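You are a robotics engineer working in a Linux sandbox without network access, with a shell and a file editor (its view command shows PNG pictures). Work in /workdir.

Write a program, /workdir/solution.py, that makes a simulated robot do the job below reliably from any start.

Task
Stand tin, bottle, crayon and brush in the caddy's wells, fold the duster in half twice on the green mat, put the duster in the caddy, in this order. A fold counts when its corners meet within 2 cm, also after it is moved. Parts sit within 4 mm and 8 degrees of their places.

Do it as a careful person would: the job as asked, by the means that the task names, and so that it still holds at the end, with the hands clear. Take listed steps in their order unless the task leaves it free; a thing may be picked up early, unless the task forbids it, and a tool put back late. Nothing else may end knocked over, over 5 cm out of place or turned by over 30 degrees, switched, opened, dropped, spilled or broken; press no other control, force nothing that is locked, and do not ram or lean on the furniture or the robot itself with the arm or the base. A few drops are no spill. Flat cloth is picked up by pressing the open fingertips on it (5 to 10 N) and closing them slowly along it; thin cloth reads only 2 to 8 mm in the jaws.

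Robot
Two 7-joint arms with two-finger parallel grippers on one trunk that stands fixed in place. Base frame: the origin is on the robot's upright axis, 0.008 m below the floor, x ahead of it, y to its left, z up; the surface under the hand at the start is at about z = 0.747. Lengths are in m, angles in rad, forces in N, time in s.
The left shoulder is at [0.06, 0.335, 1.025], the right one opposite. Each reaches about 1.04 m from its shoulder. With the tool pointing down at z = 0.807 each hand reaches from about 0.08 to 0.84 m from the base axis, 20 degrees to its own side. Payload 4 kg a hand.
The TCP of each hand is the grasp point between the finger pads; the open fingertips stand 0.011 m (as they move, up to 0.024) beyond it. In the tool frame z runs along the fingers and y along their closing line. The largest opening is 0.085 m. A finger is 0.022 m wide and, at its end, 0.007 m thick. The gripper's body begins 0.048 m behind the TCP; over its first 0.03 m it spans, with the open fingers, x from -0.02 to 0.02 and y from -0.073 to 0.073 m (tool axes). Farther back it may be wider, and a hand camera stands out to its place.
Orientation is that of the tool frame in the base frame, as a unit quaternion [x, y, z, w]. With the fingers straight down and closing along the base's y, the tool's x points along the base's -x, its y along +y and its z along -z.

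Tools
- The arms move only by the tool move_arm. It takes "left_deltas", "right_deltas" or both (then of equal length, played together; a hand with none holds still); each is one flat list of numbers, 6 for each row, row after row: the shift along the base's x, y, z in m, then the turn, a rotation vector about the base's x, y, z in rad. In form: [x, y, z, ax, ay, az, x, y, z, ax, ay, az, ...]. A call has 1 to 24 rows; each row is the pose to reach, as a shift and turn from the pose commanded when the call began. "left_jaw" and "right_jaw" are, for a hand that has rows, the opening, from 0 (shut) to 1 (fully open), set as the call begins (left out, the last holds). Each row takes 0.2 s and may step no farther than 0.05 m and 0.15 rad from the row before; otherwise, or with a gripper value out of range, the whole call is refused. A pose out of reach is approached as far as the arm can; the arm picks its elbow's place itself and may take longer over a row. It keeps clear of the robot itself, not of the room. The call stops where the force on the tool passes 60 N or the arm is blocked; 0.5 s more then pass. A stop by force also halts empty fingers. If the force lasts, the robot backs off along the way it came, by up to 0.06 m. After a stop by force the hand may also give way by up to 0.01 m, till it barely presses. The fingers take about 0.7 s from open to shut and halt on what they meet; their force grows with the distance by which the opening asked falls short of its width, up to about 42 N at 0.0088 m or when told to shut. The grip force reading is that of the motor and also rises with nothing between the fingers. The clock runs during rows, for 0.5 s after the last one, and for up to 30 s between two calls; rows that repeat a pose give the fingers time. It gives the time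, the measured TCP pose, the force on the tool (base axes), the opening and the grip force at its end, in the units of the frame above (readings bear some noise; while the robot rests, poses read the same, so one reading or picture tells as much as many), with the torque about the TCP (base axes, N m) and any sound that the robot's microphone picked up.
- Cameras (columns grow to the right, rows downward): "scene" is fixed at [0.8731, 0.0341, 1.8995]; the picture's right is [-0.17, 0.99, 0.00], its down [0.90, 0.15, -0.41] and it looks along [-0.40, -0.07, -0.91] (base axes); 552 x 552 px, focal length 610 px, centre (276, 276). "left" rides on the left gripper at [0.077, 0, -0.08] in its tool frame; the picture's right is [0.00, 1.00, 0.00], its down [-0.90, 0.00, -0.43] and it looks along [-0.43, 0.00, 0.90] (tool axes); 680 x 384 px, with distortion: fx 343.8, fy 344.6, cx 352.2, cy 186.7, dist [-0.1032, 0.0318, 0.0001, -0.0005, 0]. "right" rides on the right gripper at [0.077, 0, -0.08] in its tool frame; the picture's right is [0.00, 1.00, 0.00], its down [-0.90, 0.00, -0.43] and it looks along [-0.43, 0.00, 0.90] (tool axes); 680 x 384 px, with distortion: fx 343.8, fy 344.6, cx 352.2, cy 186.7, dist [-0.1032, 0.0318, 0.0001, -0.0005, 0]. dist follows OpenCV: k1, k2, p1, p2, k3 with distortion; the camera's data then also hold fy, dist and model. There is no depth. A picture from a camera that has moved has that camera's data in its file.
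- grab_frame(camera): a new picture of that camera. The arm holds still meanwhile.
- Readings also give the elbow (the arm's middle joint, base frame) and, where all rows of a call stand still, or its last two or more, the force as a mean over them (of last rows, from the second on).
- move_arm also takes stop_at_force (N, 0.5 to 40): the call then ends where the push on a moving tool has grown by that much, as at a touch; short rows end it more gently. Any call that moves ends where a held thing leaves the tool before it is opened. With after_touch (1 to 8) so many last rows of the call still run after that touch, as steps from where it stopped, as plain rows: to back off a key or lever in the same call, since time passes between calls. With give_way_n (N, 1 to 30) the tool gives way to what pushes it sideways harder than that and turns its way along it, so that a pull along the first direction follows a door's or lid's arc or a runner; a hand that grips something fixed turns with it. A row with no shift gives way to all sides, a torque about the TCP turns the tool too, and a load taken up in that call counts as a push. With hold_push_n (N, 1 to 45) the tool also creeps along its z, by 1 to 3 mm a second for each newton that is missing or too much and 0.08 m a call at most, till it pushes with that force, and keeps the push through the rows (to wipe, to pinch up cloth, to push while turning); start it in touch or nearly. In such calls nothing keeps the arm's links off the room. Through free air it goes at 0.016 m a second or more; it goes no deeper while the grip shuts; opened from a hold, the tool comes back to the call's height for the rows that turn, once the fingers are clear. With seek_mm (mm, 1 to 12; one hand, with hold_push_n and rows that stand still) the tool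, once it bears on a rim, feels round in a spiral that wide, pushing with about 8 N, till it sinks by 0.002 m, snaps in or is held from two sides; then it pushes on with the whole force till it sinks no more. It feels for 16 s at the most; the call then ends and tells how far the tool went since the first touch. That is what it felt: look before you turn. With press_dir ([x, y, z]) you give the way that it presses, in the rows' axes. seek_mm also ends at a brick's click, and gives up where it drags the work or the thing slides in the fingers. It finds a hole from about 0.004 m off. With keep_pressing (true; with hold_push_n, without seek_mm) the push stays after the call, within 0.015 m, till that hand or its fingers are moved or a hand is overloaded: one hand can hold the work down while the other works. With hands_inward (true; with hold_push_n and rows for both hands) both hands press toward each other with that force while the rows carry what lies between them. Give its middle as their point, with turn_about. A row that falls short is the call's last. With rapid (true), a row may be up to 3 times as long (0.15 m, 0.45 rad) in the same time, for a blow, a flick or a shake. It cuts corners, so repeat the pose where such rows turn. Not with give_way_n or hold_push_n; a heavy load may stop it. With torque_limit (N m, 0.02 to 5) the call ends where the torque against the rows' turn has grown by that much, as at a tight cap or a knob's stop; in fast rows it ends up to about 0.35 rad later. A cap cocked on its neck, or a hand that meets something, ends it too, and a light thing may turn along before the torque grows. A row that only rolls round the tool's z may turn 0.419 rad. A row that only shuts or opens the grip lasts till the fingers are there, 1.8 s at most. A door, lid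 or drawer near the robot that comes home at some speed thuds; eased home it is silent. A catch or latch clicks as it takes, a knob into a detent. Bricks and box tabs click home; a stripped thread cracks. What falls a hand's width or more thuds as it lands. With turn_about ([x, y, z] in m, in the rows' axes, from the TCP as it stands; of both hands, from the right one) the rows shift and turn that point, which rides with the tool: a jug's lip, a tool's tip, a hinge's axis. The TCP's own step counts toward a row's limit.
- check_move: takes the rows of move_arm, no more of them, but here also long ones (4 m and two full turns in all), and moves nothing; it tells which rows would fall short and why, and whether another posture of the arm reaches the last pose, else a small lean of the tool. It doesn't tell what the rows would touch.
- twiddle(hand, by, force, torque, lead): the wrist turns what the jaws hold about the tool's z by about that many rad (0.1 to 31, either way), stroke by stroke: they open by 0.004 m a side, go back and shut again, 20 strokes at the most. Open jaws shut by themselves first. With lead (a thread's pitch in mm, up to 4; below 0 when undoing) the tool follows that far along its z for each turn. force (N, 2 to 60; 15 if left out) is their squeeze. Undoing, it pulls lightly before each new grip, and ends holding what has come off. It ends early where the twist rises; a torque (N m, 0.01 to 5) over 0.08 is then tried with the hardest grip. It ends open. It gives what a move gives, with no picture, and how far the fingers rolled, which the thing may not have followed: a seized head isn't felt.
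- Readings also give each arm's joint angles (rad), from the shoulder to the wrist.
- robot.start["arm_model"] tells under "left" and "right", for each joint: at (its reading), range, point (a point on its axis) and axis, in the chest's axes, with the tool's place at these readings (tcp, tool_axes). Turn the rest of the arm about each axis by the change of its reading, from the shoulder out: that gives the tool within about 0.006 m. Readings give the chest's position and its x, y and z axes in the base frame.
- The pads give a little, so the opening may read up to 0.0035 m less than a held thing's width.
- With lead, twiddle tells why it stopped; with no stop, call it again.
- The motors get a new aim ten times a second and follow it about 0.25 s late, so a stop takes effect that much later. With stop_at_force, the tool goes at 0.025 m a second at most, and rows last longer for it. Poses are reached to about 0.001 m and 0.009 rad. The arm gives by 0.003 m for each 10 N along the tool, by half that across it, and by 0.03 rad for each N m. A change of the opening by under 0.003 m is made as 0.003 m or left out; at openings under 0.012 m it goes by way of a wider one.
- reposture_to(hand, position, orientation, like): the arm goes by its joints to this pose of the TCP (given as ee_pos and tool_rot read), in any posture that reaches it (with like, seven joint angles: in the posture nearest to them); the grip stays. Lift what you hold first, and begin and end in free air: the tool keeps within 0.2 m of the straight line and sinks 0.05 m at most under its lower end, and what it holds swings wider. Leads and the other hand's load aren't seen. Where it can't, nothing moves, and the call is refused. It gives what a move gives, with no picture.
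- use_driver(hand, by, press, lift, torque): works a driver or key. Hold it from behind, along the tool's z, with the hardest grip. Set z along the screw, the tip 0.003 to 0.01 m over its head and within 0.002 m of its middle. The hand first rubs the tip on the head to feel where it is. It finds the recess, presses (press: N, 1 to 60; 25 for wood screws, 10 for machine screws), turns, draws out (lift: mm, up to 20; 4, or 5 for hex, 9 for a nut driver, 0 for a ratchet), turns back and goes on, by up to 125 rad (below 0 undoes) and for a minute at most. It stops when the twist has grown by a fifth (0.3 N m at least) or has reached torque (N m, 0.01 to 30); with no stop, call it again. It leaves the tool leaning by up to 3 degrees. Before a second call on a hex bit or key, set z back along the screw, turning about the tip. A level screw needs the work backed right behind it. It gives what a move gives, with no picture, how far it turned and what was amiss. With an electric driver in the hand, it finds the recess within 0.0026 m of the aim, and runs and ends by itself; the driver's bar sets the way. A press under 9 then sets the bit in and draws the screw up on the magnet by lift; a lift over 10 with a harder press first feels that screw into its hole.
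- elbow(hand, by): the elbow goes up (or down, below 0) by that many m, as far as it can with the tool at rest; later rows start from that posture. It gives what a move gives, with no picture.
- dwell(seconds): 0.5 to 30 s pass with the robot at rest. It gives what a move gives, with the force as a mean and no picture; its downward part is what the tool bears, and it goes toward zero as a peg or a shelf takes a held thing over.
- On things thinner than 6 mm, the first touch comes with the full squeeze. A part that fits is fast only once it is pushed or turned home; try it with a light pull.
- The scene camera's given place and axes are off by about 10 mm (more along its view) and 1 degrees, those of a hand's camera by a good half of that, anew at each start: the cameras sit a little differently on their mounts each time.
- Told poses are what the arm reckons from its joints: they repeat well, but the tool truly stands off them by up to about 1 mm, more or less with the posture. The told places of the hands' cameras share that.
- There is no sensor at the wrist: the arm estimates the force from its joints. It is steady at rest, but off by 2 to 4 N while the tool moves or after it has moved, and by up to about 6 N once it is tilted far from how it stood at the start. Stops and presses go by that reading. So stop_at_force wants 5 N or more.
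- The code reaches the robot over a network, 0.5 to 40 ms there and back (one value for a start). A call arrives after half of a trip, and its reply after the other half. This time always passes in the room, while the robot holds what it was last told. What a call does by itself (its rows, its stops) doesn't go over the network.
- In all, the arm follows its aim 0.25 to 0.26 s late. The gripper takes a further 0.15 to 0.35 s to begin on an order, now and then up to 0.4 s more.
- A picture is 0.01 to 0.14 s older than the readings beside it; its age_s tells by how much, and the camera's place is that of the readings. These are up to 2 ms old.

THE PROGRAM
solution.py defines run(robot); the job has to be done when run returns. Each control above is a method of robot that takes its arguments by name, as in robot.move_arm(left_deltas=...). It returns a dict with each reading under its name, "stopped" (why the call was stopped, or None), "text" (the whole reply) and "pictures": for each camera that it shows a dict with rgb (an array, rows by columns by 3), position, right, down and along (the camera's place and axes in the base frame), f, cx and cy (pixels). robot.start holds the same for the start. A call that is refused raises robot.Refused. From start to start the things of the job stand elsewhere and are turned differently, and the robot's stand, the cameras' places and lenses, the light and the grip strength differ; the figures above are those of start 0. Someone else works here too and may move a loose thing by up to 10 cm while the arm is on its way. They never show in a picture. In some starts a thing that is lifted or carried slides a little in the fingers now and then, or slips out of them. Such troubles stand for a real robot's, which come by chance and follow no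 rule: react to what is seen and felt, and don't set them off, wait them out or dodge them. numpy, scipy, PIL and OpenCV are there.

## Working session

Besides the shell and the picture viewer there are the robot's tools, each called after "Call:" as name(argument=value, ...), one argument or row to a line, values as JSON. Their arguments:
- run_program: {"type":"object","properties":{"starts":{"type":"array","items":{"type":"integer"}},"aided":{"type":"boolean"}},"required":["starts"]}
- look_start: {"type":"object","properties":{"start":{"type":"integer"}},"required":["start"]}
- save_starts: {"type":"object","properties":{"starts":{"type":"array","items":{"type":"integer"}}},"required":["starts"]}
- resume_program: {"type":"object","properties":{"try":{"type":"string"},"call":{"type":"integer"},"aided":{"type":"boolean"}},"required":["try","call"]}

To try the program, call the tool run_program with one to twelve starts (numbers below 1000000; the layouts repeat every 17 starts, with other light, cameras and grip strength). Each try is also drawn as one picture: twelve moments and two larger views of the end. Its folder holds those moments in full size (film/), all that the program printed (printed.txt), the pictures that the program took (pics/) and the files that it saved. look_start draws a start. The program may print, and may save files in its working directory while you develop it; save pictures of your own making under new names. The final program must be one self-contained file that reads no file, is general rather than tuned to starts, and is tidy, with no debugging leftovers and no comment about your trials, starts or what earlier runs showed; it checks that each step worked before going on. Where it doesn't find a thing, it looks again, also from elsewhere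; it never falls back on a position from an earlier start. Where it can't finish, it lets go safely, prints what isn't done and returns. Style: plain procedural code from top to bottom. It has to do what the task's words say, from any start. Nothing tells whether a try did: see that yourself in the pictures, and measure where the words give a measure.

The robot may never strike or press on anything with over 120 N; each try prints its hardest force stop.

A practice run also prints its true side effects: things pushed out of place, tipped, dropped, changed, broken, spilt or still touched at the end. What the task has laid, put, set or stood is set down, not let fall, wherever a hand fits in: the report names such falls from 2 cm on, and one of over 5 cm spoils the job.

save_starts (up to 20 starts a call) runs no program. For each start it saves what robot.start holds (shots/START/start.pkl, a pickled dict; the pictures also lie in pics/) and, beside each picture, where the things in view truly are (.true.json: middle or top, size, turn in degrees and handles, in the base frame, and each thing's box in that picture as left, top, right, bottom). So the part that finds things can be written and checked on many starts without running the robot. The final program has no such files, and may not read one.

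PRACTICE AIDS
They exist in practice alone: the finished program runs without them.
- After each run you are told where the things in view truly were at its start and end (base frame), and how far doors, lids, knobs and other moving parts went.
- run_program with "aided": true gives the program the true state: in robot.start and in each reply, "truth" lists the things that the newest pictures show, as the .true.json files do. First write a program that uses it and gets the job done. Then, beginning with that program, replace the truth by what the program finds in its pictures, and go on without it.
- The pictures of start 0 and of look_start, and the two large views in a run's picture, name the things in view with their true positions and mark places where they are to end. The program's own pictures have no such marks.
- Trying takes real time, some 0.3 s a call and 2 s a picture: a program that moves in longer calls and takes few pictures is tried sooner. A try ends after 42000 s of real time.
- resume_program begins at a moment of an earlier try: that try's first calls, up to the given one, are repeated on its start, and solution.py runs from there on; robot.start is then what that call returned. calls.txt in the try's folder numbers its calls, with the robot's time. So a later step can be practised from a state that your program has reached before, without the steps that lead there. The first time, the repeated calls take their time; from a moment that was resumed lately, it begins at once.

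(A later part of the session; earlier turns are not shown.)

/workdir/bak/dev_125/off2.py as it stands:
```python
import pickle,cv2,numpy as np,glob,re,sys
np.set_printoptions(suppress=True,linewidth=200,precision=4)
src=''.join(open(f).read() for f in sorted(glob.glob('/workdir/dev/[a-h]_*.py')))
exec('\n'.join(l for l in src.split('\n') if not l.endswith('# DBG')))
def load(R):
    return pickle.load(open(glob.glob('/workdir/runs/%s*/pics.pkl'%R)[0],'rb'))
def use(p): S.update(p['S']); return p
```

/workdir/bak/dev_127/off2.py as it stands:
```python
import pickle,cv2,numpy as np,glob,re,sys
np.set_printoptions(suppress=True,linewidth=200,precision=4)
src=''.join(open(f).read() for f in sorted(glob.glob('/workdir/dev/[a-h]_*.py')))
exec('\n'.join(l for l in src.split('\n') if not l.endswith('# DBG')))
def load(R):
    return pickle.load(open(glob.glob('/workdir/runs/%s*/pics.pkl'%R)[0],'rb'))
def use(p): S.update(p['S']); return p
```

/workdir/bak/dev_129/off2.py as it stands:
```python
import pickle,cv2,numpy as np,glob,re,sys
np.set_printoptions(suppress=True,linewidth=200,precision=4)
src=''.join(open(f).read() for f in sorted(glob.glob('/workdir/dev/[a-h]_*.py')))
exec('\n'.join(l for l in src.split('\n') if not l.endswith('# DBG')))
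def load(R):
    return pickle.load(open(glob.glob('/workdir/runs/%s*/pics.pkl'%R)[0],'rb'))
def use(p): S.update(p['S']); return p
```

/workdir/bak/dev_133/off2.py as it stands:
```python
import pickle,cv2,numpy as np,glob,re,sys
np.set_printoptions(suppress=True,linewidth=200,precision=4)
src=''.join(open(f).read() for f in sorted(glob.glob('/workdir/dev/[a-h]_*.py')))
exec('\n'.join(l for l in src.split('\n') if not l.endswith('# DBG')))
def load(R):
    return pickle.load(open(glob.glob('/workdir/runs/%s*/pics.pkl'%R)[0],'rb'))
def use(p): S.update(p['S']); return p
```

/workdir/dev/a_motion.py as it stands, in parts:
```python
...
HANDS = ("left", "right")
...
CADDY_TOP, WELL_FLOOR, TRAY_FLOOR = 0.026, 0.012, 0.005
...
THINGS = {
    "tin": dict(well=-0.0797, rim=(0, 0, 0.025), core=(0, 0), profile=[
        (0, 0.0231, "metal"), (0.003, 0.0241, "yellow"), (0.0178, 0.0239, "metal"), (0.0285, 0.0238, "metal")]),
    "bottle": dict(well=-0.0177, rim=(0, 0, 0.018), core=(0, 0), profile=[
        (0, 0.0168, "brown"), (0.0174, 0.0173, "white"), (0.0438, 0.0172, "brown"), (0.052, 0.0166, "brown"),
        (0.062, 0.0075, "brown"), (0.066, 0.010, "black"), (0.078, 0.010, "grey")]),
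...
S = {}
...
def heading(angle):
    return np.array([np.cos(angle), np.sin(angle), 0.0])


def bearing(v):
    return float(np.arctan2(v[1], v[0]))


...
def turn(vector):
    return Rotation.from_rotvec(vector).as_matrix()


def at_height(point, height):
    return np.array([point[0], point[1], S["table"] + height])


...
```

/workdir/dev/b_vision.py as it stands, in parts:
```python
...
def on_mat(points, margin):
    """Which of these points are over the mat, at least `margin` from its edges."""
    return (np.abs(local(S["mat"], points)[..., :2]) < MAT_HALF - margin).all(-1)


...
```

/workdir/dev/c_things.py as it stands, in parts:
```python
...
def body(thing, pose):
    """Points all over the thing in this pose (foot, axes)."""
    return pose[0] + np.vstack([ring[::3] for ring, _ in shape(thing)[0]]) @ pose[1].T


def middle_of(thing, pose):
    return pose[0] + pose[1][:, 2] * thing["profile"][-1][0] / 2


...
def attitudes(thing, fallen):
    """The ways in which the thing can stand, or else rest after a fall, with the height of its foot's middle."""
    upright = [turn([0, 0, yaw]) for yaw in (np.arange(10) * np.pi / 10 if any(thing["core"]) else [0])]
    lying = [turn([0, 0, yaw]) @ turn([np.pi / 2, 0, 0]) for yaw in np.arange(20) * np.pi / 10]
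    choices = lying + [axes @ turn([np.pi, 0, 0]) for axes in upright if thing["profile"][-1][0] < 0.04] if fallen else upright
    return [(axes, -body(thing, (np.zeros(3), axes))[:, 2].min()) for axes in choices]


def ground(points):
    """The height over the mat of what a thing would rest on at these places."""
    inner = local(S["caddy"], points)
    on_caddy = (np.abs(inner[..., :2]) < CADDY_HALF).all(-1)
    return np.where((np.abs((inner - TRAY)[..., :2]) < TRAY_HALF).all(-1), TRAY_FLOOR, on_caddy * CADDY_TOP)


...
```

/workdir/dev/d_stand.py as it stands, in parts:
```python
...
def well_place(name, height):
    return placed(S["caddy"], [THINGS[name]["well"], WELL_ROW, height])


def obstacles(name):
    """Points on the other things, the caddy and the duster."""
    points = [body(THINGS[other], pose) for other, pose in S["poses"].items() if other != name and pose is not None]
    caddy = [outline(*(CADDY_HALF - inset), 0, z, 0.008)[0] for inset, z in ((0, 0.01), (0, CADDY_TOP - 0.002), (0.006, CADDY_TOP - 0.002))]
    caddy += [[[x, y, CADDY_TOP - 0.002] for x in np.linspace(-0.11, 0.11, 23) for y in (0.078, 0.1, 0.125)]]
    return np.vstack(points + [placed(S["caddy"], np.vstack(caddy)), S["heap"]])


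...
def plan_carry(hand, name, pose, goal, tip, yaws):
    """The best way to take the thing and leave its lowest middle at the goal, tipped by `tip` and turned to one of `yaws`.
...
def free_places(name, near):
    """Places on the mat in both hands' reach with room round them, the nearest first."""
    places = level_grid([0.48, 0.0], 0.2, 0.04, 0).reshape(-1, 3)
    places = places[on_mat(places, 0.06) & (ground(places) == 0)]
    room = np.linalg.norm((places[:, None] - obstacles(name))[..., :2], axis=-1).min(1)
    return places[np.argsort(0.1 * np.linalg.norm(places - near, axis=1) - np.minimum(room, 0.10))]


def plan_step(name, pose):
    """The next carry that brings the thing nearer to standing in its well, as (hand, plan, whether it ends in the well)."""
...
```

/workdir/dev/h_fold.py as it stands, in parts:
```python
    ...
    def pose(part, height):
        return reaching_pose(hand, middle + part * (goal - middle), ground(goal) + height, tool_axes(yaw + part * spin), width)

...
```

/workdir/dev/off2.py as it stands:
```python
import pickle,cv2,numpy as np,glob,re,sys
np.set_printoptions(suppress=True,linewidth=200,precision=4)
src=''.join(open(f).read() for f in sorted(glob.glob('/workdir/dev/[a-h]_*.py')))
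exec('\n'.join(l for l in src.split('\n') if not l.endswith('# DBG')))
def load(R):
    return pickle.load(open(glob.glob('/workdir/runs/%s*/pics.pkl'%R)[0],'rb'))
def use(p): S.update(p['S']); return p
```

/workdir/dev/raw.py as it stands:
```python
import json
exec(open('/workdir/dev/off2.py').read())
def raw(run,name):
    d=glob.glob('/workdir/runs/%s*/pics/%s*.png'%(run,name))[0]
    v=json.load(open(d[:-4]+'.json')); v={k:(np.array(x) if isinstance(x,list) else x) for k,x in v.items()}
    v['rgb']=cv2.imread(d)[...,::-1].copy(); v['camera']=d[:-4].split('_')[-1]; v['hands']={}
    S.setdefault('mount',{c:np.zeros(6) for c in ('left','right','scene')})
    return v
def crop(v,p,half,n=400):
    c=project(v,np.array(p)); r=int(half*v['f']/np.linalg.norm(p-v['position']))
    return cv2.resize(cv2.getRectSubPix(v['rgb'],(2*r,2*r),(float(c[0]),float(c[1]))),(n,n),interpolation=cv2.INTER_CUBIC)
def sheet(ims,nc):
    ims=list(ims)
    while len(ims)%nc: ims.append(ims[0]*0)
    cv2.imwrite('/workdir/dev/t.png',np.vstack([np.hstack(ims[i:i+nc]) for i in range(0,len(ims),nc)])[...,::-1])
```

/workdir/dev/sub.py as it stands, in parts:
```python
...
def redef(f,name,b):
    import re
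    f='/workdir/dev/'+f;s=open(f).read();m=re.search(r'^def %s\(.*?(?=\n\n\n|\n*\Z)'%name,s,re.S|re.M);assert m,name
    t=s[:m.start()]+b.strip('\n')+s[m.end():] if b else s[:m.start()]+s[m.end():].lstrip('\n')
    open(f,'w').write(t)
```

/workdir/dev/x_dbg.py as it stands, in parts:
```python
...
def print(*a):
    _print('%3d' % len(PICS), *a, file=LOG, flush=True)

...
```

View /workdir/dev/t.png

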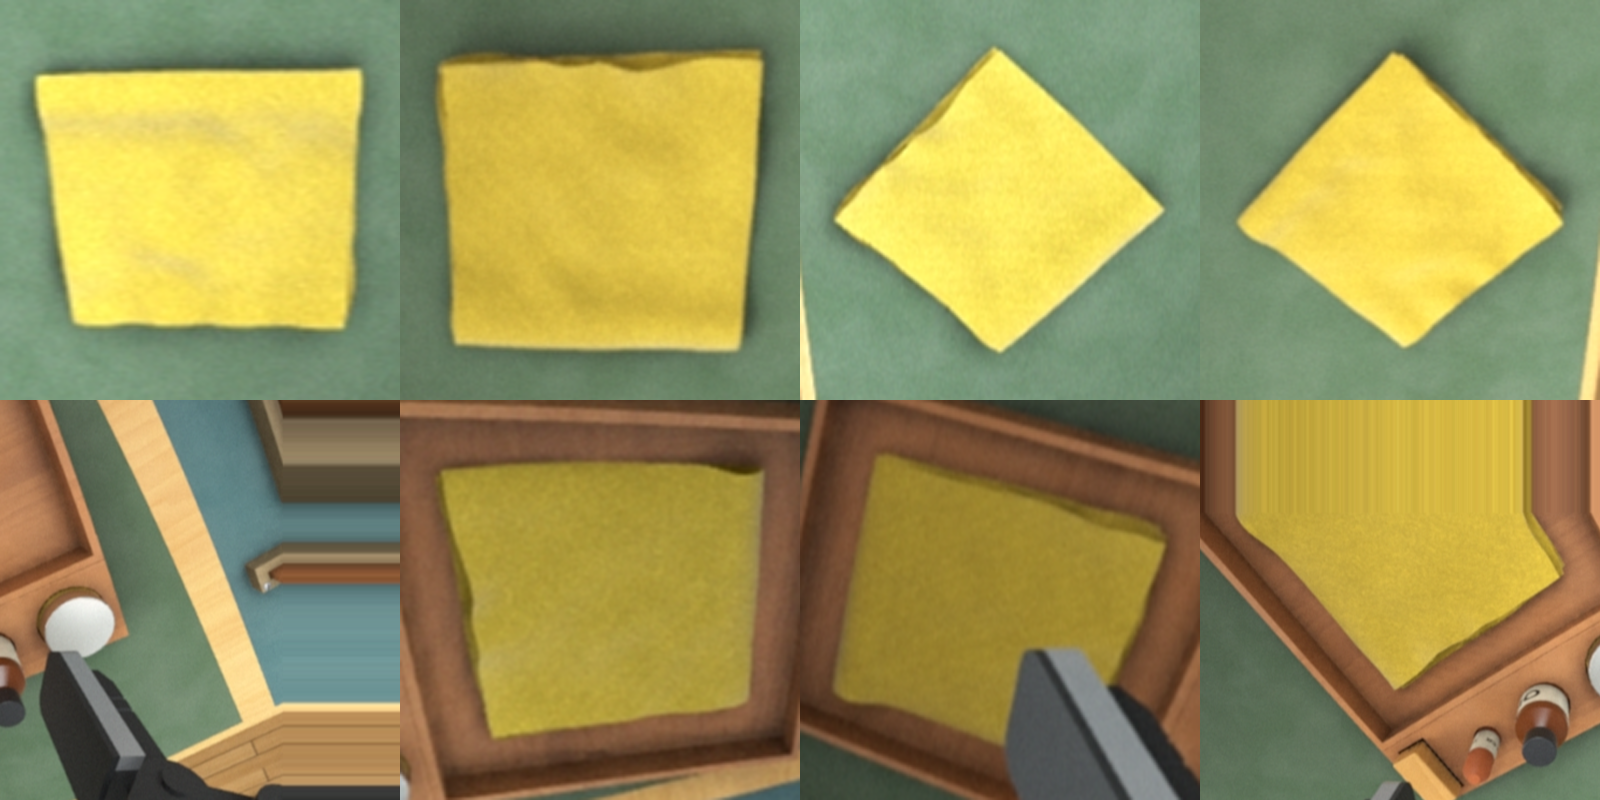

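```bash
cd /workdir && for d in runs/130_start* runs/133_start*; do if grep -q STOWED $d/log.txt; then echo == $d; grep -h -E "FOLD2| over \[| under |on pad| up \[| shut \[|STOWED|LAID" $d/log.txt | tail -9 | sed -E 's/area [0-9.]+ //' | cut -c1-170; fi; done
```

```text
== runs/130_start201
 99 FOLD2 [0.16  0.159] gaps [3, 2, 4, 2, 1, 5] z [3. 2. 4. 3.] fill 0.972 [[1, 0, 3], [-1, -3, 2], [1, 1, 4], [-1, 2, 3]] [0.584 0.116 0.748] -0.55
101 FOLD2 [0.16 0.16] gaps [3, 2, 4, 3, 1, 5] z [3. 2. 4. 3.] fill 0.971 [[1, 0, 3], [-1, -3, 2], [1, 1, 4], [0, 2, 3]] [0.46  0.122 0.748] -3.197
103 on pad [34 26]
104    up [[25, 1, 31], [24, 1, 28], [25, 4, 34], [24, 4, 31]] [0.0851, 0.0851]
105    shut [[23, 2, 31], [22, 1, 28], [25, 6, 35], [23, 6, 32]] [0.0851, 0.0032]
107 LAID 0.0029 gaps [3, 3, 9, 4, 6, 7] z [46. 44. 51. 48.]
109 STOWED [0.161 0.154] gaps [2, 1, 5, 4, 3, 6] z [8. 8. 9. 8.] fill 0.968 0.09 off [10  2  1] turn -0
== runs/130_start205
 93 FOLD2 [0.163 0.153] gaps [3, 9, 1, 4, 4, 7] z [ 4.  1. -0.  6.] fill 0.952 [[1, -1, 4], [1, 2, 1], [1, 2, 0], [-3, -3, 6]] [0.578 0.115 0.744] -0.483
 95 FOLD2 [0.161 0.154] gaps [5, 8, 2, 3, 5, 7] z [ 5.  1. -0.  6.] fill 0.971 [[1, -1, 5], [0, 2, 1], [2, 2, 0], [-3, -3, 6]] [0.408 0.138 0.744] -3.012
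 97 on pad [38 24]
 98    up [[18, -5, 43], [23, 0, 32], [14, 0, 18], [16, -7, 46]] [0.0852, 0.0852]
 99    shut [[25, -6, 33], [25, -3, 31], [21, -1, 26], [26, -9, 36]] [0.0852, 0.0043]
101 LAID 0.0036 gaps [2, 10, 7, 1, 9, 3] z [51. 49. 42. 52.]
103 STOWED [0.155 0.159] gaps [2, 7, 3, 5, 2, 7] z [ 7.  6.  5. 12.] fill 0.961 0.09 off [10  2  1] turn -4
== runs/130_start207
 85 FOLD2 [0.164 0.161] gaps [8, 8, 4, 3, 7, 6] z [1. 2. 4. 0.] fill 0.953 [[0, -4, 1], [-1, 4, 2], [3, 2, 4], [-3, -2, 0]] [0.574 0.049 0.745] -0.569
 87 FOLD2 [0.163 0.163] gaps [8, 8, 3, 3, 8, 7] z [1. 2. 4. 0.] fill 0.957 [[-1, -4, 1], [0, 4, 2], [3, 3, 4], [-3, -2, 0]] [0.427 0.123 0.745] -3.186
 89 on pad [36 27]
 90    up [[24, -7, 30], [24, 2, 31], [25, 3, 35], [22, -5, 27]] [0.0851, 0.0851]
 91    shut [[23, -7, 32], [24, 2, 34], [26, 2, 37], [20, -4, 28]] [0.0851, 0.0029]
 93 LAID 0.0029 gaps [10, 14, 4, 5, 12, 11] z [48. 48. 52. 43.]
 95 STOWED [0.163 0.157] gaps [11, 11, 3, 3, 12, 9] z [6. 7. 9. 5.] fill 0.962 0.092 off [12 -3  1] turn 0
== runs/130_start208
 71 FOLD2 [0.163 0.159] gaps [3, 8, 10, 5, 8, 7] z [ 6.  4. 13.  5.] fill 0.973 [[1, -2, 6], [-2, -4, 4], [0, 2, 13], [1, 4, 5]] [0.578 0.111 0.744] -0.504
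 73 FOLD2 [0.162 0.16 ] gaps [3, 8, 10, 7, 8, 9] z [ 6.  4. 13.  5.] fill 0.970 [[1, -2, 6], [-2, -4, 4], [0, 2, 13], [1, 5, 5]] [0.457 0.16  0.744] -2.912
 75 on pad [ 6 36]
 76    up [[23, -1, 34], [21, -3, 30], [20, 3, 39], [23, 5, 35]] [0.0853, 0.0853]
 77    shut [[25, -3, 34], [22, -2, 30], [26, 3, 37], [26, 5, 36]] [0.0853, 0.0032]
 79 LAID 0.0032 gaps [5, 3, 9, 7, 6, 8] z [49. 44. 52. 50.]
 81 STOWED [0.155 0.16 ] gaps [3, 9, 9, 8, 8, 7] z [11.  9. 18. 10.] fill 0.971 0.086 off [8 0 1] turn -0
== runs/130_start210
 92 FOLD2 [0.163 0.16 ] gaps [2, 6, 3, 5, 2, 6] z [3. 1. 1. 6.] fill 0.963 [[1, 0, 3], [0, 2, 1], [1, -1, 1], [-3, -1, 6]] [0.622 0.018 0.749] -0.662
 94 FOLD2 [0.162 0.159] gaps [3, 6, 3, 4, 3, 5] z [4. 1. 1. 6.] fill 0.975 [[1, 0, 4], [0, 1, 1], [1, -2, 1], [-3, 0, 6]] [0.533 0.117 0.749] -3.18
 96 on pad [19 32]
 97    up [[25, -3, 35], [25, -1, 33], [24, -4, 30], [21, -1, 34]] [0.0853, 0.0848]
 98    shut [[27, -3, 35], [26, -1, 32], [23, -3, 28], [25, -1, 33]] [0.0853, 0.0031]
100 LAID 0.0031 gaps [3, 5, 6, 3, 7, 2] z [54. 51. 47. 51.]
102 STOWED [0.162 0.152] gaps [2, 12, 4, 9, 5, 11] z [20. 20. 16. 16.] fill 0.940 0.111 off [35  2  1] turn -10
== runs/130_start217
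 71 FOLD2 [0.163 0.16 ] gaps [3, 4, 7, 2, 5, 5] z [ 2. -0.  3.  2.] fill 0.974 [[1, -1, 2], [-2, -3, 0], [-1, 4, 3], [2, 1, 2]] [0.573 0.003 0.75 ] -0.74
 73 FOLD2 [0.162 0.16 ] gaps [3, 4, 7, 3, 6, 5] z [ 2. -0.  3.  3.] fill 0.977 [[0, -2, 2], [-2, -3, 0], [0, 4, 3], [2, 0, 3]] [0.47  0.128 0.75 ] -3.138
 75 on pad [38 16]
 76    up [[25, -1, 32], [11, -3, 16], [25, 6, 34], [25, 2, 34]] [0.0851, 0.0851]
 77    shut [[25, 0, 31], [9, -2, 14], [26, 8, 35], [26, 2, 34]] [0.0851, 0.0037]
 79 LAID 0.0032 gaps [23, 5, 26, 3, 8, 25] z [48. 26. 50. 50.]
 81 STOWED [0.155 0.158] gaps [18, 3, 20, 4, 7, 20] z [20.  5. 21. 21.] fill 0.971 0.087 off [10 -2  1] turn -0
== runs/133_start219
126 FOLD2 [0.161 0.16 ] gaps [3, 12, 3, 14, 4, 14] z [12. 12. 11.  0.] fill 0.973 [[-2, -2, 12], [1, -3, 12], [1, 0, 11], [0, 5, 0]] [ 0.59  -0.006  0.738] -0.7
128 FOLD2 [0.16  0.161] gaps [3, 12, 3, 14, 3, 14] z [12. 12. 11.  0.] fill 0.976 [[-2, -2, 12], [1, -3, 12], [1, 0, 11], [1, 5, 0]] [0.513 0.105 0.738] -3.259
130    over [[27, -3, 9], [30, -6, 9], [31, -3, 6], [27, 2, -10]] [0.0848, 0.0853]
131    under 0.75 0.046 0.010 [[27, -3, 9], [30, -6, 9], [31, -3, 6], [27, 2, -10]] [0.0848, 0.0853]
132 on pad [20 21]
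133    up [[14, -5, 31], [16, -6, 33], [16, -2, 32], [19, 3, 26]] [0.0848, 0.0853]
134    shut [[21, -5, 28], [23, -6, 30], [22, -2, 28], [20, 3, 24]] [0.0848, 0.0032]
136 LAID 0.0032 gaps [2, 5, 4, 5, 3, 7] z [43. 44. 44. 39.]
138 STOWED [0.159 0.159] gaps [5, 8, 2, 10, 5, 9] z [14. 14. 14.  6.] fill 0.965 0.082 off [ 2 -1  6] turn 0
== runs/133_start220
272 FOLD2 [0.163 0.16 ] gaps [3, 2, 9, 11, 9, 10] z [11. 11.  2.  1.] fill 0.968 [[-1, 3, 11], [0, 0, 11], [0, 0, 2], [2, -2, 1]] [0.379 0.129 0.742] -3.093
274    over [[28, 5, 10], [30, 2, 8], [28, 2, -3], [30, 1, -5]] [0.0853, 0.0853]
275    under 0.50 0.032 0.027 [[28, 5, 10], [30, 2, 8], [28, 2, -3], [30, 1, -5]] [0.0853, 0.0853]
276 on pad [12 12]
277    up [[13, 7, 41], [14, 4, 41], [11, 2, 18], [8, 0, 19]] [0.0853, 0.0853]
278    shut [[21, 6, 30], [22, 4, 30], [17, 1, 24], [14, 0, 20]] [0.0853, 0.0032]
280 LAID 0.0032 gaps [1, 4, 6, 11, 7, 11] z [45. 45. 39. 35.]
282 STOWED [0.159 0.16 ] gaps [5, 2, 12, 13, 14, 11] z [19. 19.  8.  8.] fill 0.964 0.107 off [13 11  6] turn 15
284 STOWED [0.16 0.16] gaps [5, 2, 11, 14, 14, 11] z [19. 18.  8.  7.] fill 0.958 0.081 off [-1  0  6] turn 0
== runs/133_start221
 87 FOLD2 [0.162 0.16 ] gaps [5, 4, 6, 7, 3, 6] z [3. 6. 1. 2.] fill 0.962 [[2, -3, 3], [-3, -1, 6], [1, 0, 1], [-1, 4, 2]] [0.579 0.082 0.747] -0.592
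 89 FOLD2 [0.162 0.159] gaps [4, 3, 5, 6, 3, 5] z [3. 5. 1. 2.] fill 0.965 [[2, -3, 3], [-2, -1, 5], [1, 0, 1], [-1, 3, 2]] [0.45  0.124 0.747] -3.151
 91    over [[31, -6, 2], [27, -3, 5], [30, -2, -3], [29, 1, 0]] [0.0851, 0.0851]
 92    under 0.75 0.046 0.010 [[31, -6, 2], [27, -3, 5], [30, -2, -3], [29, 1, 0]] [0.0851, 0.0851]
 93 on pad [25 21]
 94    up [[20, -6, 30], [17, -2, 29], [21, -2, 28], [19, 0, 28]] [0.0851, 0.0851]
 95    shut [[21, -6, 31], [19, -1, 30], [18, -1, 25], [20, 0, 28]] [0.0851, 0.0032]
 97 LAID 0.0032 gaps [5, 3, 5, 4, 6, 2] z [45. 43. 39. 42.]
 99 STOWED [0.159 0.159] gaps [7, 1, 6, 4, 5, 6] z [10. 11.  6.  7.] fill 0.962 0.083 off [-2 -2  6] turn 2
== runs/133_start222
 71 FOLD2 [0.162 0.163] gaps [4, 4, 5, 5, 1, 7] z [4. 2. 5. 5.] fill 0.966 [[0, 1, 4], [-3, 1, 2], [1, 1, 5], [2, -3, 5]] [0.58  0.109 0.746] -0.569
 73 FOLD2 [0.162 0.163] gaps [3, 6, 5, 5, 2, 8] z [4. 2. 5. 5.] fill 0.963 [[0, 1, 4], [-3, 1, 2], [2, 2, 5], [2, -4, 5]] [0.402 0.135 0.746] -3.022
 75    over [[28, 3, 1], [24, 2, 0], [29, 4, 2], [29, -2, 1]] [0.0848, 0.0853]
 76    under 0.60 0.039 0.018 [[28, 3, 1], [24, 2, 0], [29, 4, 2], [29, -2, 1]] [0.0848, 0.0853]
 77 on pad [19 18]
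 78    up [[20, 4, 24], [17, 3, 20], [21, 5, 27], [21, -1, 26]] [0.0848, 0.0853]
 79    shut [[19, 4, 27], [16, 3, 23], [21, 6, 31], [20, -1, 29]] [0.0848, 0.0032]
 81 LAID 0.0027 gaps [6, 5, 11, 4, 5, 7] z [40. 36. 45. 43.]
 83 STOWED [0.16 0.16] gaps [1, 6, 5, 2, 5, 2] z [10.  9. 10. 10.] fill 0.968 0.088 off [-5  4  6] turn 3
== runs/133_start223
102 FOLD2 [0.164 0.157] gaps [5, 6, 2, 2, 5, 5] z [1. 5. 6. 0.] fill 0.959 [[2, 1, 1], [-2, 1, 5], [0, 0, 6], [0, -1, 0]] [0.581 0.094 0.749] -0.525
104 FOLD2 [0.16  0.159] gaps [4, 5, 2, 2, 4, 4] z [1. 4. 5. 0.] fill 0.972 [[2, 1, 1], [-1, 1, 4], [-1, -1, 5], [0, -1, 0]] [0.474 0.155 0.749] -2.958
106    over [[27, 1, -6], [25, 1, 2], [26, -1, 3], [26, -1, -7]] [0.0853, 0.0853]
107    under 0.75 0.046 0.010 [[27, 1, -6], [25, 1, 2], [26, -1, 3], [26, -1, -7]] [0.0853, 0.0853]
108 on pad [34 26]
109    up [[20, 1, 26], [17, 1, 26], [17, -1, 28], [18, -1, 24]] [0.0853, 0.0853]
110    shut [[19, -1, 26], [18, -1, 26], [19, -1, 28], [17, -2, 23]] [0.0853, 0.0032]
112 LAID 0.0032 gaps [2, 6, 2, 4, 2, 4] z [42. 40. 42. 38.]
114 STOWED [0.157 0.159] gaps [10, 12, 2, 1, 11, 10] z [ 6. 11. 13.  5.] fill 0.965 0.083 off [-3 -3  6] turn 0
== runs/133_start226
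101 FOLD2 [0.163 0.161] gaps [4, 1, 9, 10, 9, 10] z [9. 6. 1. 0.] fill 0.974 [[0, -2, 9], [-3, -4, 6], [1, 3, 1], [1, 4, 0]] [0.539 0.117 0.735] -3.166
103    over [[27, -5, 9], [25, -8, 5], [28, 0, -2], [28, 0, -7]] [0.0851, 0.0851]
104    under 0.75 0.046 0.010 [[27, -5, 9], [25, -8, 5], [28, 0, -2], [28, 0, -7]] [0.0851, 0.0851]
105 on pad [21 14]
106    up [[18, -5, 29], [17, -8, 26], [20, 0, 26], [19, 0, 24]] [0.0851, 0.0851]
107    shut [[22, -6, 30], [20, -9, 27], [21, -1, 27], [19, -1, 25]] [0.0851, 0.0033]
109 LAID 0.003 gaps [4, 4, 9, 9, 7, 9] z [49. 46. 45. 41.]
111 STOWED [0.159 0.161] gaps [5, 2, 11, 11, 9, 13] z [14. 12.  6.  5.] fill 0.958 0.107 off [13  5  6] turn 18
113 STOWED [0.159 0.162] gaps [5, 2, 11, 10, 9, 13] z [13. 12.  6.  5.] fill 0.965 0.082 off [2 0 6] turn 0
== runs/133_start228
108 FOLD2 [0.16  0.163] gaps [6, 3, 5, 9, 8, 7] z [0. 6. 8. 8.] fill 0.968 [[-1, 1, 0], [0, 4, 6], [2, -1, 8], [-1, -4, 8]] [0.505 0.086 0.738] -3.356
110    over [[26, 4, -3], [27, 5, 5], [29, 0, 6], [27, -2, 6]] [0.0853, 0.0853]
111    under 0.75 0.046 0.010 [[26, 4, -3], [27, 5, 5], [29, 0, 6], [27, -2, 6]] [0.0853, 0.0853]
112 on pad [37 24]
113    up [[18, 4, 23], [17, 6, 28], [18, 2, 30], [16, -1, 30]] [0.0853, 0.0853]
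114    shut [[16, 5, 23], [19, 6, 27], [20, 1, 29], [19, 0, 29]] [0.0853, 0.0031]
116 LAID 0.0027 gaps [4, 1, 5, 9, 8, 6] z [37. 41. 45. 45.]
118 STOWED [0.158 0.16 ] gaps [7, 4, 2, 8, 7, 2] z [ 5. 12. 12. 12.] fill 0.967 0.11 off [18  0  6] turn 14
120 STOWED [0.158 0.161] gaps [7, 4, 2, 8, 7, 4] z [ 5. 12. 12. 12.] fill 0.962 0.081 off [1 1 6] turn 0
== runs/133_start229
116 FOLD2 [0.16  0.163] gaps [10, 8, 2, 1, 9, 9] z [10.  0.  1.  9.] fill 0.978 [[-1, 2, 10], [1, -3, 0], [0, 0, 1], [0, 1, 9]] [0.478 0.138 0.736] -3.071
118    over [[29, 3, 6], [28, -2, -11], [28, 0, -4], [30, 2, 4]] [0.0851, 0.0851]
119    under 0.75 0.046 0.010 [[29, 3, 6], [28, -2, -11], [28, 0, -4], [30, 2, 4]] [0.0851, 0.0851]
120 on pad [ 9 28]
121    up [[19, 2, 31], [20, -1, 25], [21, -1, 27], [19, 2, 30]] [0.0851, 0.0851]
122    shut [[22, 2, 30], [19, -1, 25], [21, -2, 27], [22, 2, 29]] [0.0851, 0.0033]
124 LAID 0.0033 gaps [4, 5, 5, 1, 6, 4] z [47. 43. 47. 47.]
126 STOWED [0.158 0.161] gaps [12, 7, 4, 6, 12, 8] z [13.  6.  7. 12.] fill 0.968 0.111 off [16  0  6] turn 19
128 STOWED [0.159 0.16 ] gaps [12, 7, 3, 5, 12, 9] z [13.  6.  7. 12.] fill 0.970 0.082 off [-1  0  6] turn 1
== runs/133_start230
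121 FOLD2 [0.161 0.158] gaps [10, 8, 4, 2, 9, 8] z [9. 2. 6. 7.] fill 0.960 [[1, -4, 9], [0, 4, 2], [-2, 4, 6], [0, -4, 7]] [0.446 0.161 0.75 ] -2.875
123    over [[30, -3, 5], [27, 5, -5], [27, 5, 3], [28, -2, 3]] [0.0847, 0.0851]
124    under 0.75 0.046 0.010 [[30, -3, 5], [27, 5, -5], [27, 5, 3], [28, -2, 3]] [0.0847, 0.0851]
125 on pad [36 26]
126    up [[21, -4, 30], [20, 5, 25], [20, 5, 26], [20, -4, 27]] [0.0847, 0.0851]
127    shut [[21, -4, 32], [18, 4, 26], [19, 5, 27], [20, -2, 30]] [0.0847, 0.0032]
129 LAID 0.0028 gaps [10, 10, 1, 2, 11, 9] z [49. 41. 41. 47.]
131 STOWED [0.156 0.159] gaps [8, 4, 7, 6, 3, 9] z [14.  6. 13. 15.] fill 0.968 0.109 off [15  7  6] turn 16
133 STOWED [0.157 0.161] gaps [8, 3, 7, 6, 3, 9] z [14.  6. 13. 14.] fill 0.963 0.081 off [0 1 6] turn 1
== runs/133_start231
 76 FOLD2 [0.164 0.158] gaps [7, 4, 14, 8, 11, 10] z [1. 1. 2. 1.] fill 0.938 [[-4, -3, 1], [-6, 4, 1], [7, -1, 2], [3, 1, 1]] [0.57  0.101 0.748] -0.616
 78 FOLD2 [0.162 0.159] gaps [8, 4, 14, 8, 11, 9] z [1. 0. 2. 1.] fill 0.949 [[-4, -3, 1], [-6, 5, 0], [7, -2, 2], [3, 0, 1]] [0.457 0.137 0.748] -3.083
 80    over [[20, 1, 0], [18, 8, 0], [31, 2, 1], [27, 4, 0]] [0.0853, 0.0853]
 81    under 0.75 0.046 0.010 [[20, 1, 0], [18, 8, 0], [31, 2, 1], [27, 4, 0]] [0.0853, 0.0853]
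 82 on pad [39 26]
 83    up [[15, 1, 20], [13, 8, 18], [23, 2, 30], [20, 5, 26]] [0.0853, 0.0853]
 84    shut [[14, 0, 21], [11, 7, 18], [23, 1, 33], [21, 5, 29]] [0.0853, 0.0028]
 86 LAID 0.0028 gaps [6, 4, 17, 10, 14, 14] z [34. 30. 47. 43.]
 88 STOWED [0.163 0.162] gaps [5, 1, 8, 8, 7, 8] z [6. 5. 7. 6.] fill 0.951 0.086 off [-2 -5  6] turn -3
== runs/133_start232
 94 FOLD2 [0.164 0.156] gaps [5, 4, 5, 5, 4, 8] z [1. 4. 4. 5.] fill 0.955 [[-1, 1, 1], [2, 4, 4], [1, -2, 4], [-2, -3, 5]] [0.58  0.112 0.735] -0.498
 96 FOLD2 [0.161 0.159] gaps [4, 4, 5, 6, 4, 8] z [1. 4. 4. 5.] fill 0.966 [[-1, 1, 1], [1, 4, 4], [2, -1, 4], [-2, -4, 5]] [0.48  0.155 0.735] -2.952
 98    over [[27, 0, 1], [29, 3, 3], [29, -2, 3], [26, -4, 4]] [0.0848, 0.0848]
 99    under 0.75 0.046 0.010 [[27, 0, 1], [29, 3, 3], [29, -2, 3], [26, -4, 4]] [0.0848, 0.0848]
100 on pad [21 12]
101    up [[19, 0, 25], [19, 3, 27], [20, -2, 28], [18, -4, 28]] [0.0848, 0.0848]
102    shut [[15, 1, 24], [19, 2, 28], [20, -2, 29], [19, -4, 30]] [0.0848, 0.0032]
104 LAID 0.0027 gaps [8, 2, 6, 6, 6, 7] z [39. 42. 45. 45.]
106 STOWED [0.156 0.158] gaps [5, 1, 2, 5, 5, 2] z [ 6.  9.  9. 10.] fill 0.972 0.087 off [ 4 -4  6] turn -4
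== runs/133_start233
 87 FOLD2 [0.161 0.161] gaps [3, 5, 2, 5, 3, 3] z [3. 1. 0. 4.] fill 0.967 [[2, 1, 3], [-1, 0, 1], [1, 0, 0], [-3, -1, 4]] [0.574 0.198 0.738] -0.443
 89 FOLD2 [0.16  0.161] gaps [3, 5, 1, 5, 3, 3] z [3. 1. 0. 4.] fill 0.979 [[2, 1, 3], [0, 0, 1], [1, 0, 0], [-2, -1, 4]] [0.398 0.18  0.738] -2.996
 91    over [[30, 0, 1], [26, 0, -3], [28, 1, -4], [25, -1, 3]] [0.0852, 0.0852]
 92    under 0.59 0.038 0.019 [[30, 0, 1], [26, 0, -3], [28, 1, -4], [25, -1, 3]] [0.0852, 0.0852]
 93 on pad [21 14]
 94    up [[20, 0, 28], [18, -1, 24], [17, 0, 22], [17, -2, 27]] [0.0852, 0.0852]
 95    shut [[21, -1, 29], [18, -1, 26], [15, -2, 22], [19, 0, 28]] [0.0852, 0.0033]
 97 LAID 0.0027 gaps [5, 6, 4, 3, 9, 2] z [45. 40. 36. 42.]
 99 STOWED [0.162 0.16 ] gaps [4, 8, 1, 6, 6, 7] z [ 7.  6.  5. 12.] fill 0.959 0.082 off [1 1 6] turn 1
```

```bash
cd /workdir && cat > /tmp/t.py <<'EOF'
exec(open('/workdir/dev/raw.py').read())
import time
S.update(table=0.743,caddy=np.array([0.692,-0.29,np.radians(-11)]),mat=np.array([0.655,0.008,np.radians(-3)]),heap=np.zeros((0,3)),poses={})
for n in ('tin','bottle'): S['poses'][n]=(well_place(n,WELL_FLOOR),np.eye(3))
ims=[raw('134_start235',n)['rgb'] for n in ('097','103','105','108')]
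sheet(ims,2)
th=THINGS['crayon']
for x in (0.66,0.70,0.751,0.8,0.85):
    row=''
    for axes,h in attitudes(th,True)[::2]:
        foot=at_height([x,-0.012],h)-middle_of(th,(0,axes))*[1,1,0]
        try:
            hand,plan,_=plan_step('crayon',(foot,axes)); tipped=abs((plan[3][1]@plan[1][1].T)[2,2])<.5
            row+=' %s%s(%3d)'%(hand[0],'T' if tipped else 'c',np.degrees(bearing(axes[:,2])))
        except RuntimeError: row+=' --(%3d)'%np.degrees(bearing(axes[:,2]))
    print(x,row,flush=True)
EOF
time python3 /tmp/t.py
```

```text
0.66  rT(-90) rc(-54) lc(-18) rc( 18) lc( 54) lT( 90) rT(126) rT(162) lT(-162) lT(-126)
0.7  rT(-90) lc(-54) lc(-18) rc( 18) rc( 54) lT( 90) lT(126) rT(162) lT(-162) rT(-126)
0.751  rT(-90) --(-54) --(-18) --( 18) --( 54) lc( 90) lT(126) rT(162) lT(-162) rT(-126)
0.8  --(-90) --(-54) --(-18) --( 18) --( 54) --( 90) lT(126) rT(162) lT(-162) rT(-126)
0.85  --(-90) --(-54) --(-18) --( 18) --( 54) --( 90) lc(126) lT(162) rT(-162) rc(-126)
real	0m2.909s
user	0m2.902s
sys	0m0.077s
```

View /workdir/dev/t.png

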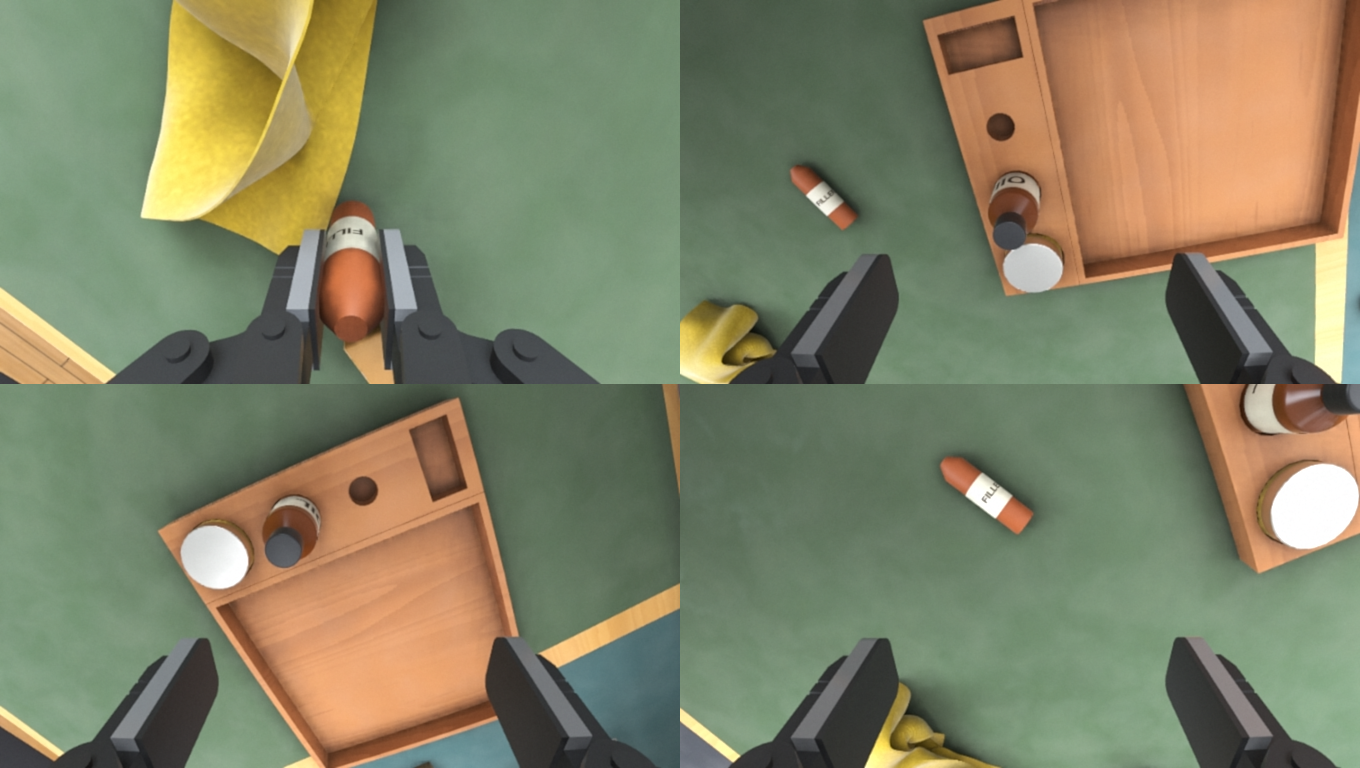

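```bash
cd /workdir && cat > /tmp/p.py <<'EOF'
import sys; sys.path.insert(0,'/workdir/dev'); from sub import *
redef('d_stand.py','plan_step','''
def plan_step(name, pose):
    """The next carry that brings the thing nearer to standing in its well, as (hand, plan, whether it ends in the well); or None."""
    all_round, top_inward = np.arange(24) * np.pi / 12, np.arange(-2, 3) * 0.25 - np.pi / 2
    if pose[1][2, 2] > 0.7:
        yaws = S["caddy"][2] + np.pi / 2 + (np.array([0, np.pi]) if any(THINGS[name]["core"]) else all_round)
        for hand in HANDS[::-1]:
            plan = plan_carry(hand, name, pose, well_place(name, WELL_FLOOR), 0.0, yaws)
            if plan:
                return hand, plan, True
    goals = free_places(name, pose[0])
    for tip, yaws, count in ((np.pi / 2, all_round, 2), (0.0, top_inward, 2), (0.0, all_round, 8)):
        plans = [(hand, plan_carry(hand, name, pose, goal, tip, yaws), False) for hand in HANDS for goal in goals[:count]]
        if any(each[1] for each in plans):
            return max((each for each in plans if each[1]), key=lambda each: each[1][0])
    return None
''')
EOF
python3 /tmp/p.py; ls shots | head -30 | tr '\n' ' '; ls shots/0 shots/0/pics; python3 -c "
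import json;d=json.load(open('/workdir/shots/0/pics/000_scene.true.json'));print(json.dumps(d)[:1500])"
```

```text
0 1 10 11 12 13 14 15 16 2 3 4 5 6 7 8 9 shots/0:
pics
start.pkl

shots/0/pics:
000_left.json
000_left.png
000_left.true.json
000_right.json
000_right.png
000_right.true.json
000_scene.json
000_scene.png
000_scene.true.json
{"time_s": 0.0, "things": [{"name": "caddy", "centre": [0.52, -0.303, 0.76], "size": [0.228, 0.294, 0.026], "yaw": -90.0, "tilt": 0, "foot_top_z": [0.747, 0.773], "box": [61, 243, 213, 404]}, {"name": "wax tin", "centre": [0.63, -0.096, 0.762], "size": [0.048, 0.048, 0.029], "yaw": 56.0, "tilt": 0, "foot_top_z": [0.747, 0.776], "box": [219, 378, 246, 406]}, {"name": "oil bottle", "centre": [0.489, 0.094, 0.787], "size": [0.034, 0.034, 0.079], "yaw": 161.0, "tilt": 0, "foot_top_z": [0.747, 0.827], "box": [334, 322, 354, 348]}, {"name": "filler crayon", "centre": [0.357, -0.073, 0.78], "size": [0.018, 0.018, 0.066], "yaw": -85.0, "tilt": 0, "foot_top_z": [0.747, 0.813], "box": [266, 251, 275, 270]}, {"name": "buffing brush", "centre": [0.454, -0.053, 0.764], "size": [0.05, 0.024, 0.033], "yaw": -118.0, "tilt": 0, "foot_top_z": [0.747, 0.78], "box": [259, 295, 285, 322]}, {"name": "duster", "centre": [0.513, 0.213, 0.764], "corners": [[0.362, 0.199, 0.759], [0.391, 0.116, 0.748], [0.615, 0.186, 0.775], [0.633, 0.247, 0.749]], "top_z": 0.802, "own_corners": [[0.633, 0.247, 0.749], [0.535, 0.224, 0.748], [0.391, 0.116, 0.748], [0.512, 0.274, 0.748]], "lies_open": 0.25, "box": [359, 287, 437, 425]}, {"name": "green mat", "top": [0.649, -0.023, 0.747], "size": [0.84, 0.676], "yaw": 89.0}, {"name": "caddy", "top": [0.487, -0.303, 0.752], "size": [0.216, 0.216], "yaw": 90.0}, {"name": "short divider", "centre": [0.572, -0.536, 0.763], "size": [0.006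, 0.124, 0.025], "yaw": -91.0, "tilt
```

```bash
cd /workdir && cat > dev/mc.py <<'EOF'
exec(open('/workdir/dev/raw.py').read())
import collections
rng=np.random.default_rng(int(sys.argv[1])); tally=collections.Counter()
N={'tin': 'wax tin', 'bottle': 'oil bottle', 'crayon': 'filler crayon', 'brush': 'buffing brush'}
for L in range(17):
    T={}
    for f in glob.glob('/workdir/shots/%d/pics/*.true.json'%L):
        for t in json.load(open(f))['things']: T.setdefault(t['name']+('' if 'centre' in t else ' top'),t)
    m=T['green mat top']
    S.update(table=m['top'][2],caddy=np.r_[T['caddy']['centre'][:2],np.radians(T['caddy']['yaw'])],mat=np.r_[m['top'][:2],np.radians(m['yaw']-90)],heap=np.zeros((0,3)))
    S['poses']={n:(at_height(T[N[n]]['centre'],0),turn([0,0,np.radians(T[N[n]]['yaw'])])) if N[n] in T else None for n in THINGS}
    for n,th in THINGS.items():
        if S['poses'][n] is not None:
          for k in range(10):
            a,b=S['poses'][n][0],well_place(n,0)
            p=a+rng.uniform(.1,1)*(b-a)+heading(rng.uniform(0,6.3))*rng.uniform(0,.13 if n!='brush' else .04)
            att=attitudes(th,True); axes,h=att[rng.integers(len(att))]
            foot=at_height(p,h+ground(p))-middle_of(th,(0,axes))*[1,1,0]; pose=(foot,axes)
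            B=body(th,pose)
            if np.linalg.norm((B[:,None]-obstacles(n))[...,:2],axis=-1).min()<0.004 or not on_mat(B,0).all(): continue
            trail=''
            for step in range(5):
                r=plan_step(n,pose)
                if r is None: trail+='X'; break
                if r[2]: trail+='W'; break
                _,g,w,e=r[1]; R=e[1]@g[1].T; pose=(e[0]+R@(pose[0]-g[0]),R@pose[1]); trail+='T' if abs(R[2,2])<.5 else 'c'
            tally[trail]+=1
            if trail[-1]!='W': print(L,n,p[:2].round(3),round(np.degrees(bearing(axes[:,2]))),ground(p),trail,flush=True)
        S['poses'][n]=(well_place(n,WELL_FLOOR),turn([0,0,S['caddy'][2]+np.pi/2]))
print(tally)
EOF
time python3 dev/mc.py 1
```

```text
1 brush [ 0.572 -0.244] -54 0.005 Tcccc
1 brush [ 0.57  -0.234] 36 0.005 Tcccc
3 brush [ 0.607 -0.263] -72 0.005 Tcccc
5 brush [ 0.528 -0.085] 0 0.0 Tcccc
6 bottle [ 0.558 -0.365] 180 0.005 ccccc
6 brush [ 0.508 -0.174] -54 0.0 Tcccc
9 tin [ 0.804 -0.026] -90 0.0 X
11 crayon [ 0.903 -0.134] -108 0.0 X
11 brush [ 0.641 -0.086] -18 0.0 Tcccc
12 brush [ 0.479 -0.052] -54 0.005 Tcccc
12 brush [ 0.491 -0.071] -18 0.005 Tcccc
15 brush [ 0.614 -0.273] 0 0.0 Tcccc
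16 brush [ 0.397 -0.008] -36 0.0 Tcccc
16 brush [ 0.477 -0.139] -36 0.005 Tcccc
16 brush [0.393 0.015] -90 0.0 Tcccc
Counter({'TW': 260, 'cTW': 42, 'Tcccc': 12, 'TTW': 10, 'X': 2, 'ccccc': 1, 'ccTW': 1, 'TcW': 1, 'cTcW': 1})
real	1m7.550s
user	1m6.394s
sys	0m0.139s
```

```bash
cd /workdir && sed -e "s/for L in range(17)/for L in (0,1,2,3,4,5,6)/" -e "s/trail+='T' if abs(R\[2,2\])<.5 else 'c'/trail+=('T' if abs(R[2,2])<.5 else 'c')+'%s%s z%.2f y%d '%(r[0][0],pose[0].round(3),pose[1][2,2],np.degrees(bearing(pose[1][:,0])))/" -e "s/^print(tally)//" dev/mc.py > /tmp/t.py && python3 /tmp/t.py 1
```

```text
1 brush [ 0.572 -0.244] -54 0.005 Tr[ 0.512 -0.026  0.773] z-0.00 y-57 cr[ 0.514 -0.025  0.773] z-0.00 y-61 cr[ 0.514 -0.025  0.773] z-0.00 y-61 cr[ 0.514 -0.025  0.773] z-0.00 y-61 cr[ 0.514 -0.025  0.773] z-0.00 y-61 
1 brush [ 0.57  -0.234] 36 0.005 Tr[ 0.513 -0.026  0.773] z-0.00 y-103 cl[0.517 0.016 0.773] z-0.00 y-118 cl[0.517 0.056 0.773] z-0.00 y-118 cl[0.517 0.096 0.773] z-0.00 y-118 cl[0.517 0.096 0.773] z-0.00 y-118 
3 brush [ 0.607 -0.263] -72 0.005 Tr[ 0.63  -0.028  0.759] z-0.00 y-24 cr[0.639 0.016 0.759] z-0.00 y-61 cr[0.639 0.016 0.759] z-0.00 y-61 cr[0.639 0.016 0.759] z-0.00 y-61 cr[0.639 0.016 0.759] z-0.00 y-61 
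5 brush [ 0.528 -0.085] 0 0.0 Tl[ 0.549 -0.091  0.76 ] z-0.00 y51 cl[ 0.514 -0.065  0.76 ] z-0.00 y-61 cr[ 0.514 -0.065  0.76 ] z-0.00 y-61 cr[ 0.514 -0.065  0.76 ] z-0.00 y-61 cr[ 0.514 -0.065  0.76 ] z-0.00 y-61 
6 bottle [ 0.558 -0.365] 180 0.005 cr[ 0.678 -0.19   0.761] z0.00 y-75 cr[ 0.678 -0.19   0.761] z0.00 y-75 cr[ 0.678 -0.19   0.761] z0.00 y-75 cr[ 0.678 -0.19   0.761] z0.00 y-75 cr[ 0.678 -0.19   0.761] z0.00 y-75 
6 brush [ 0.508 -0.174] -54 0.0 Tl[ 0.492 -0.149  0.769] z-0.00 y-132 cl[ 0.529 -0.147  0.769] z-0.00 y-118 cl[ 0.529 -0.107  0.769] z-0.00 y-118 cl[ 0.529 -0.067  0.769] z-0.00 y-118 cl[ 0.529 -0.027  0.769] z-0.00 y-118 
```

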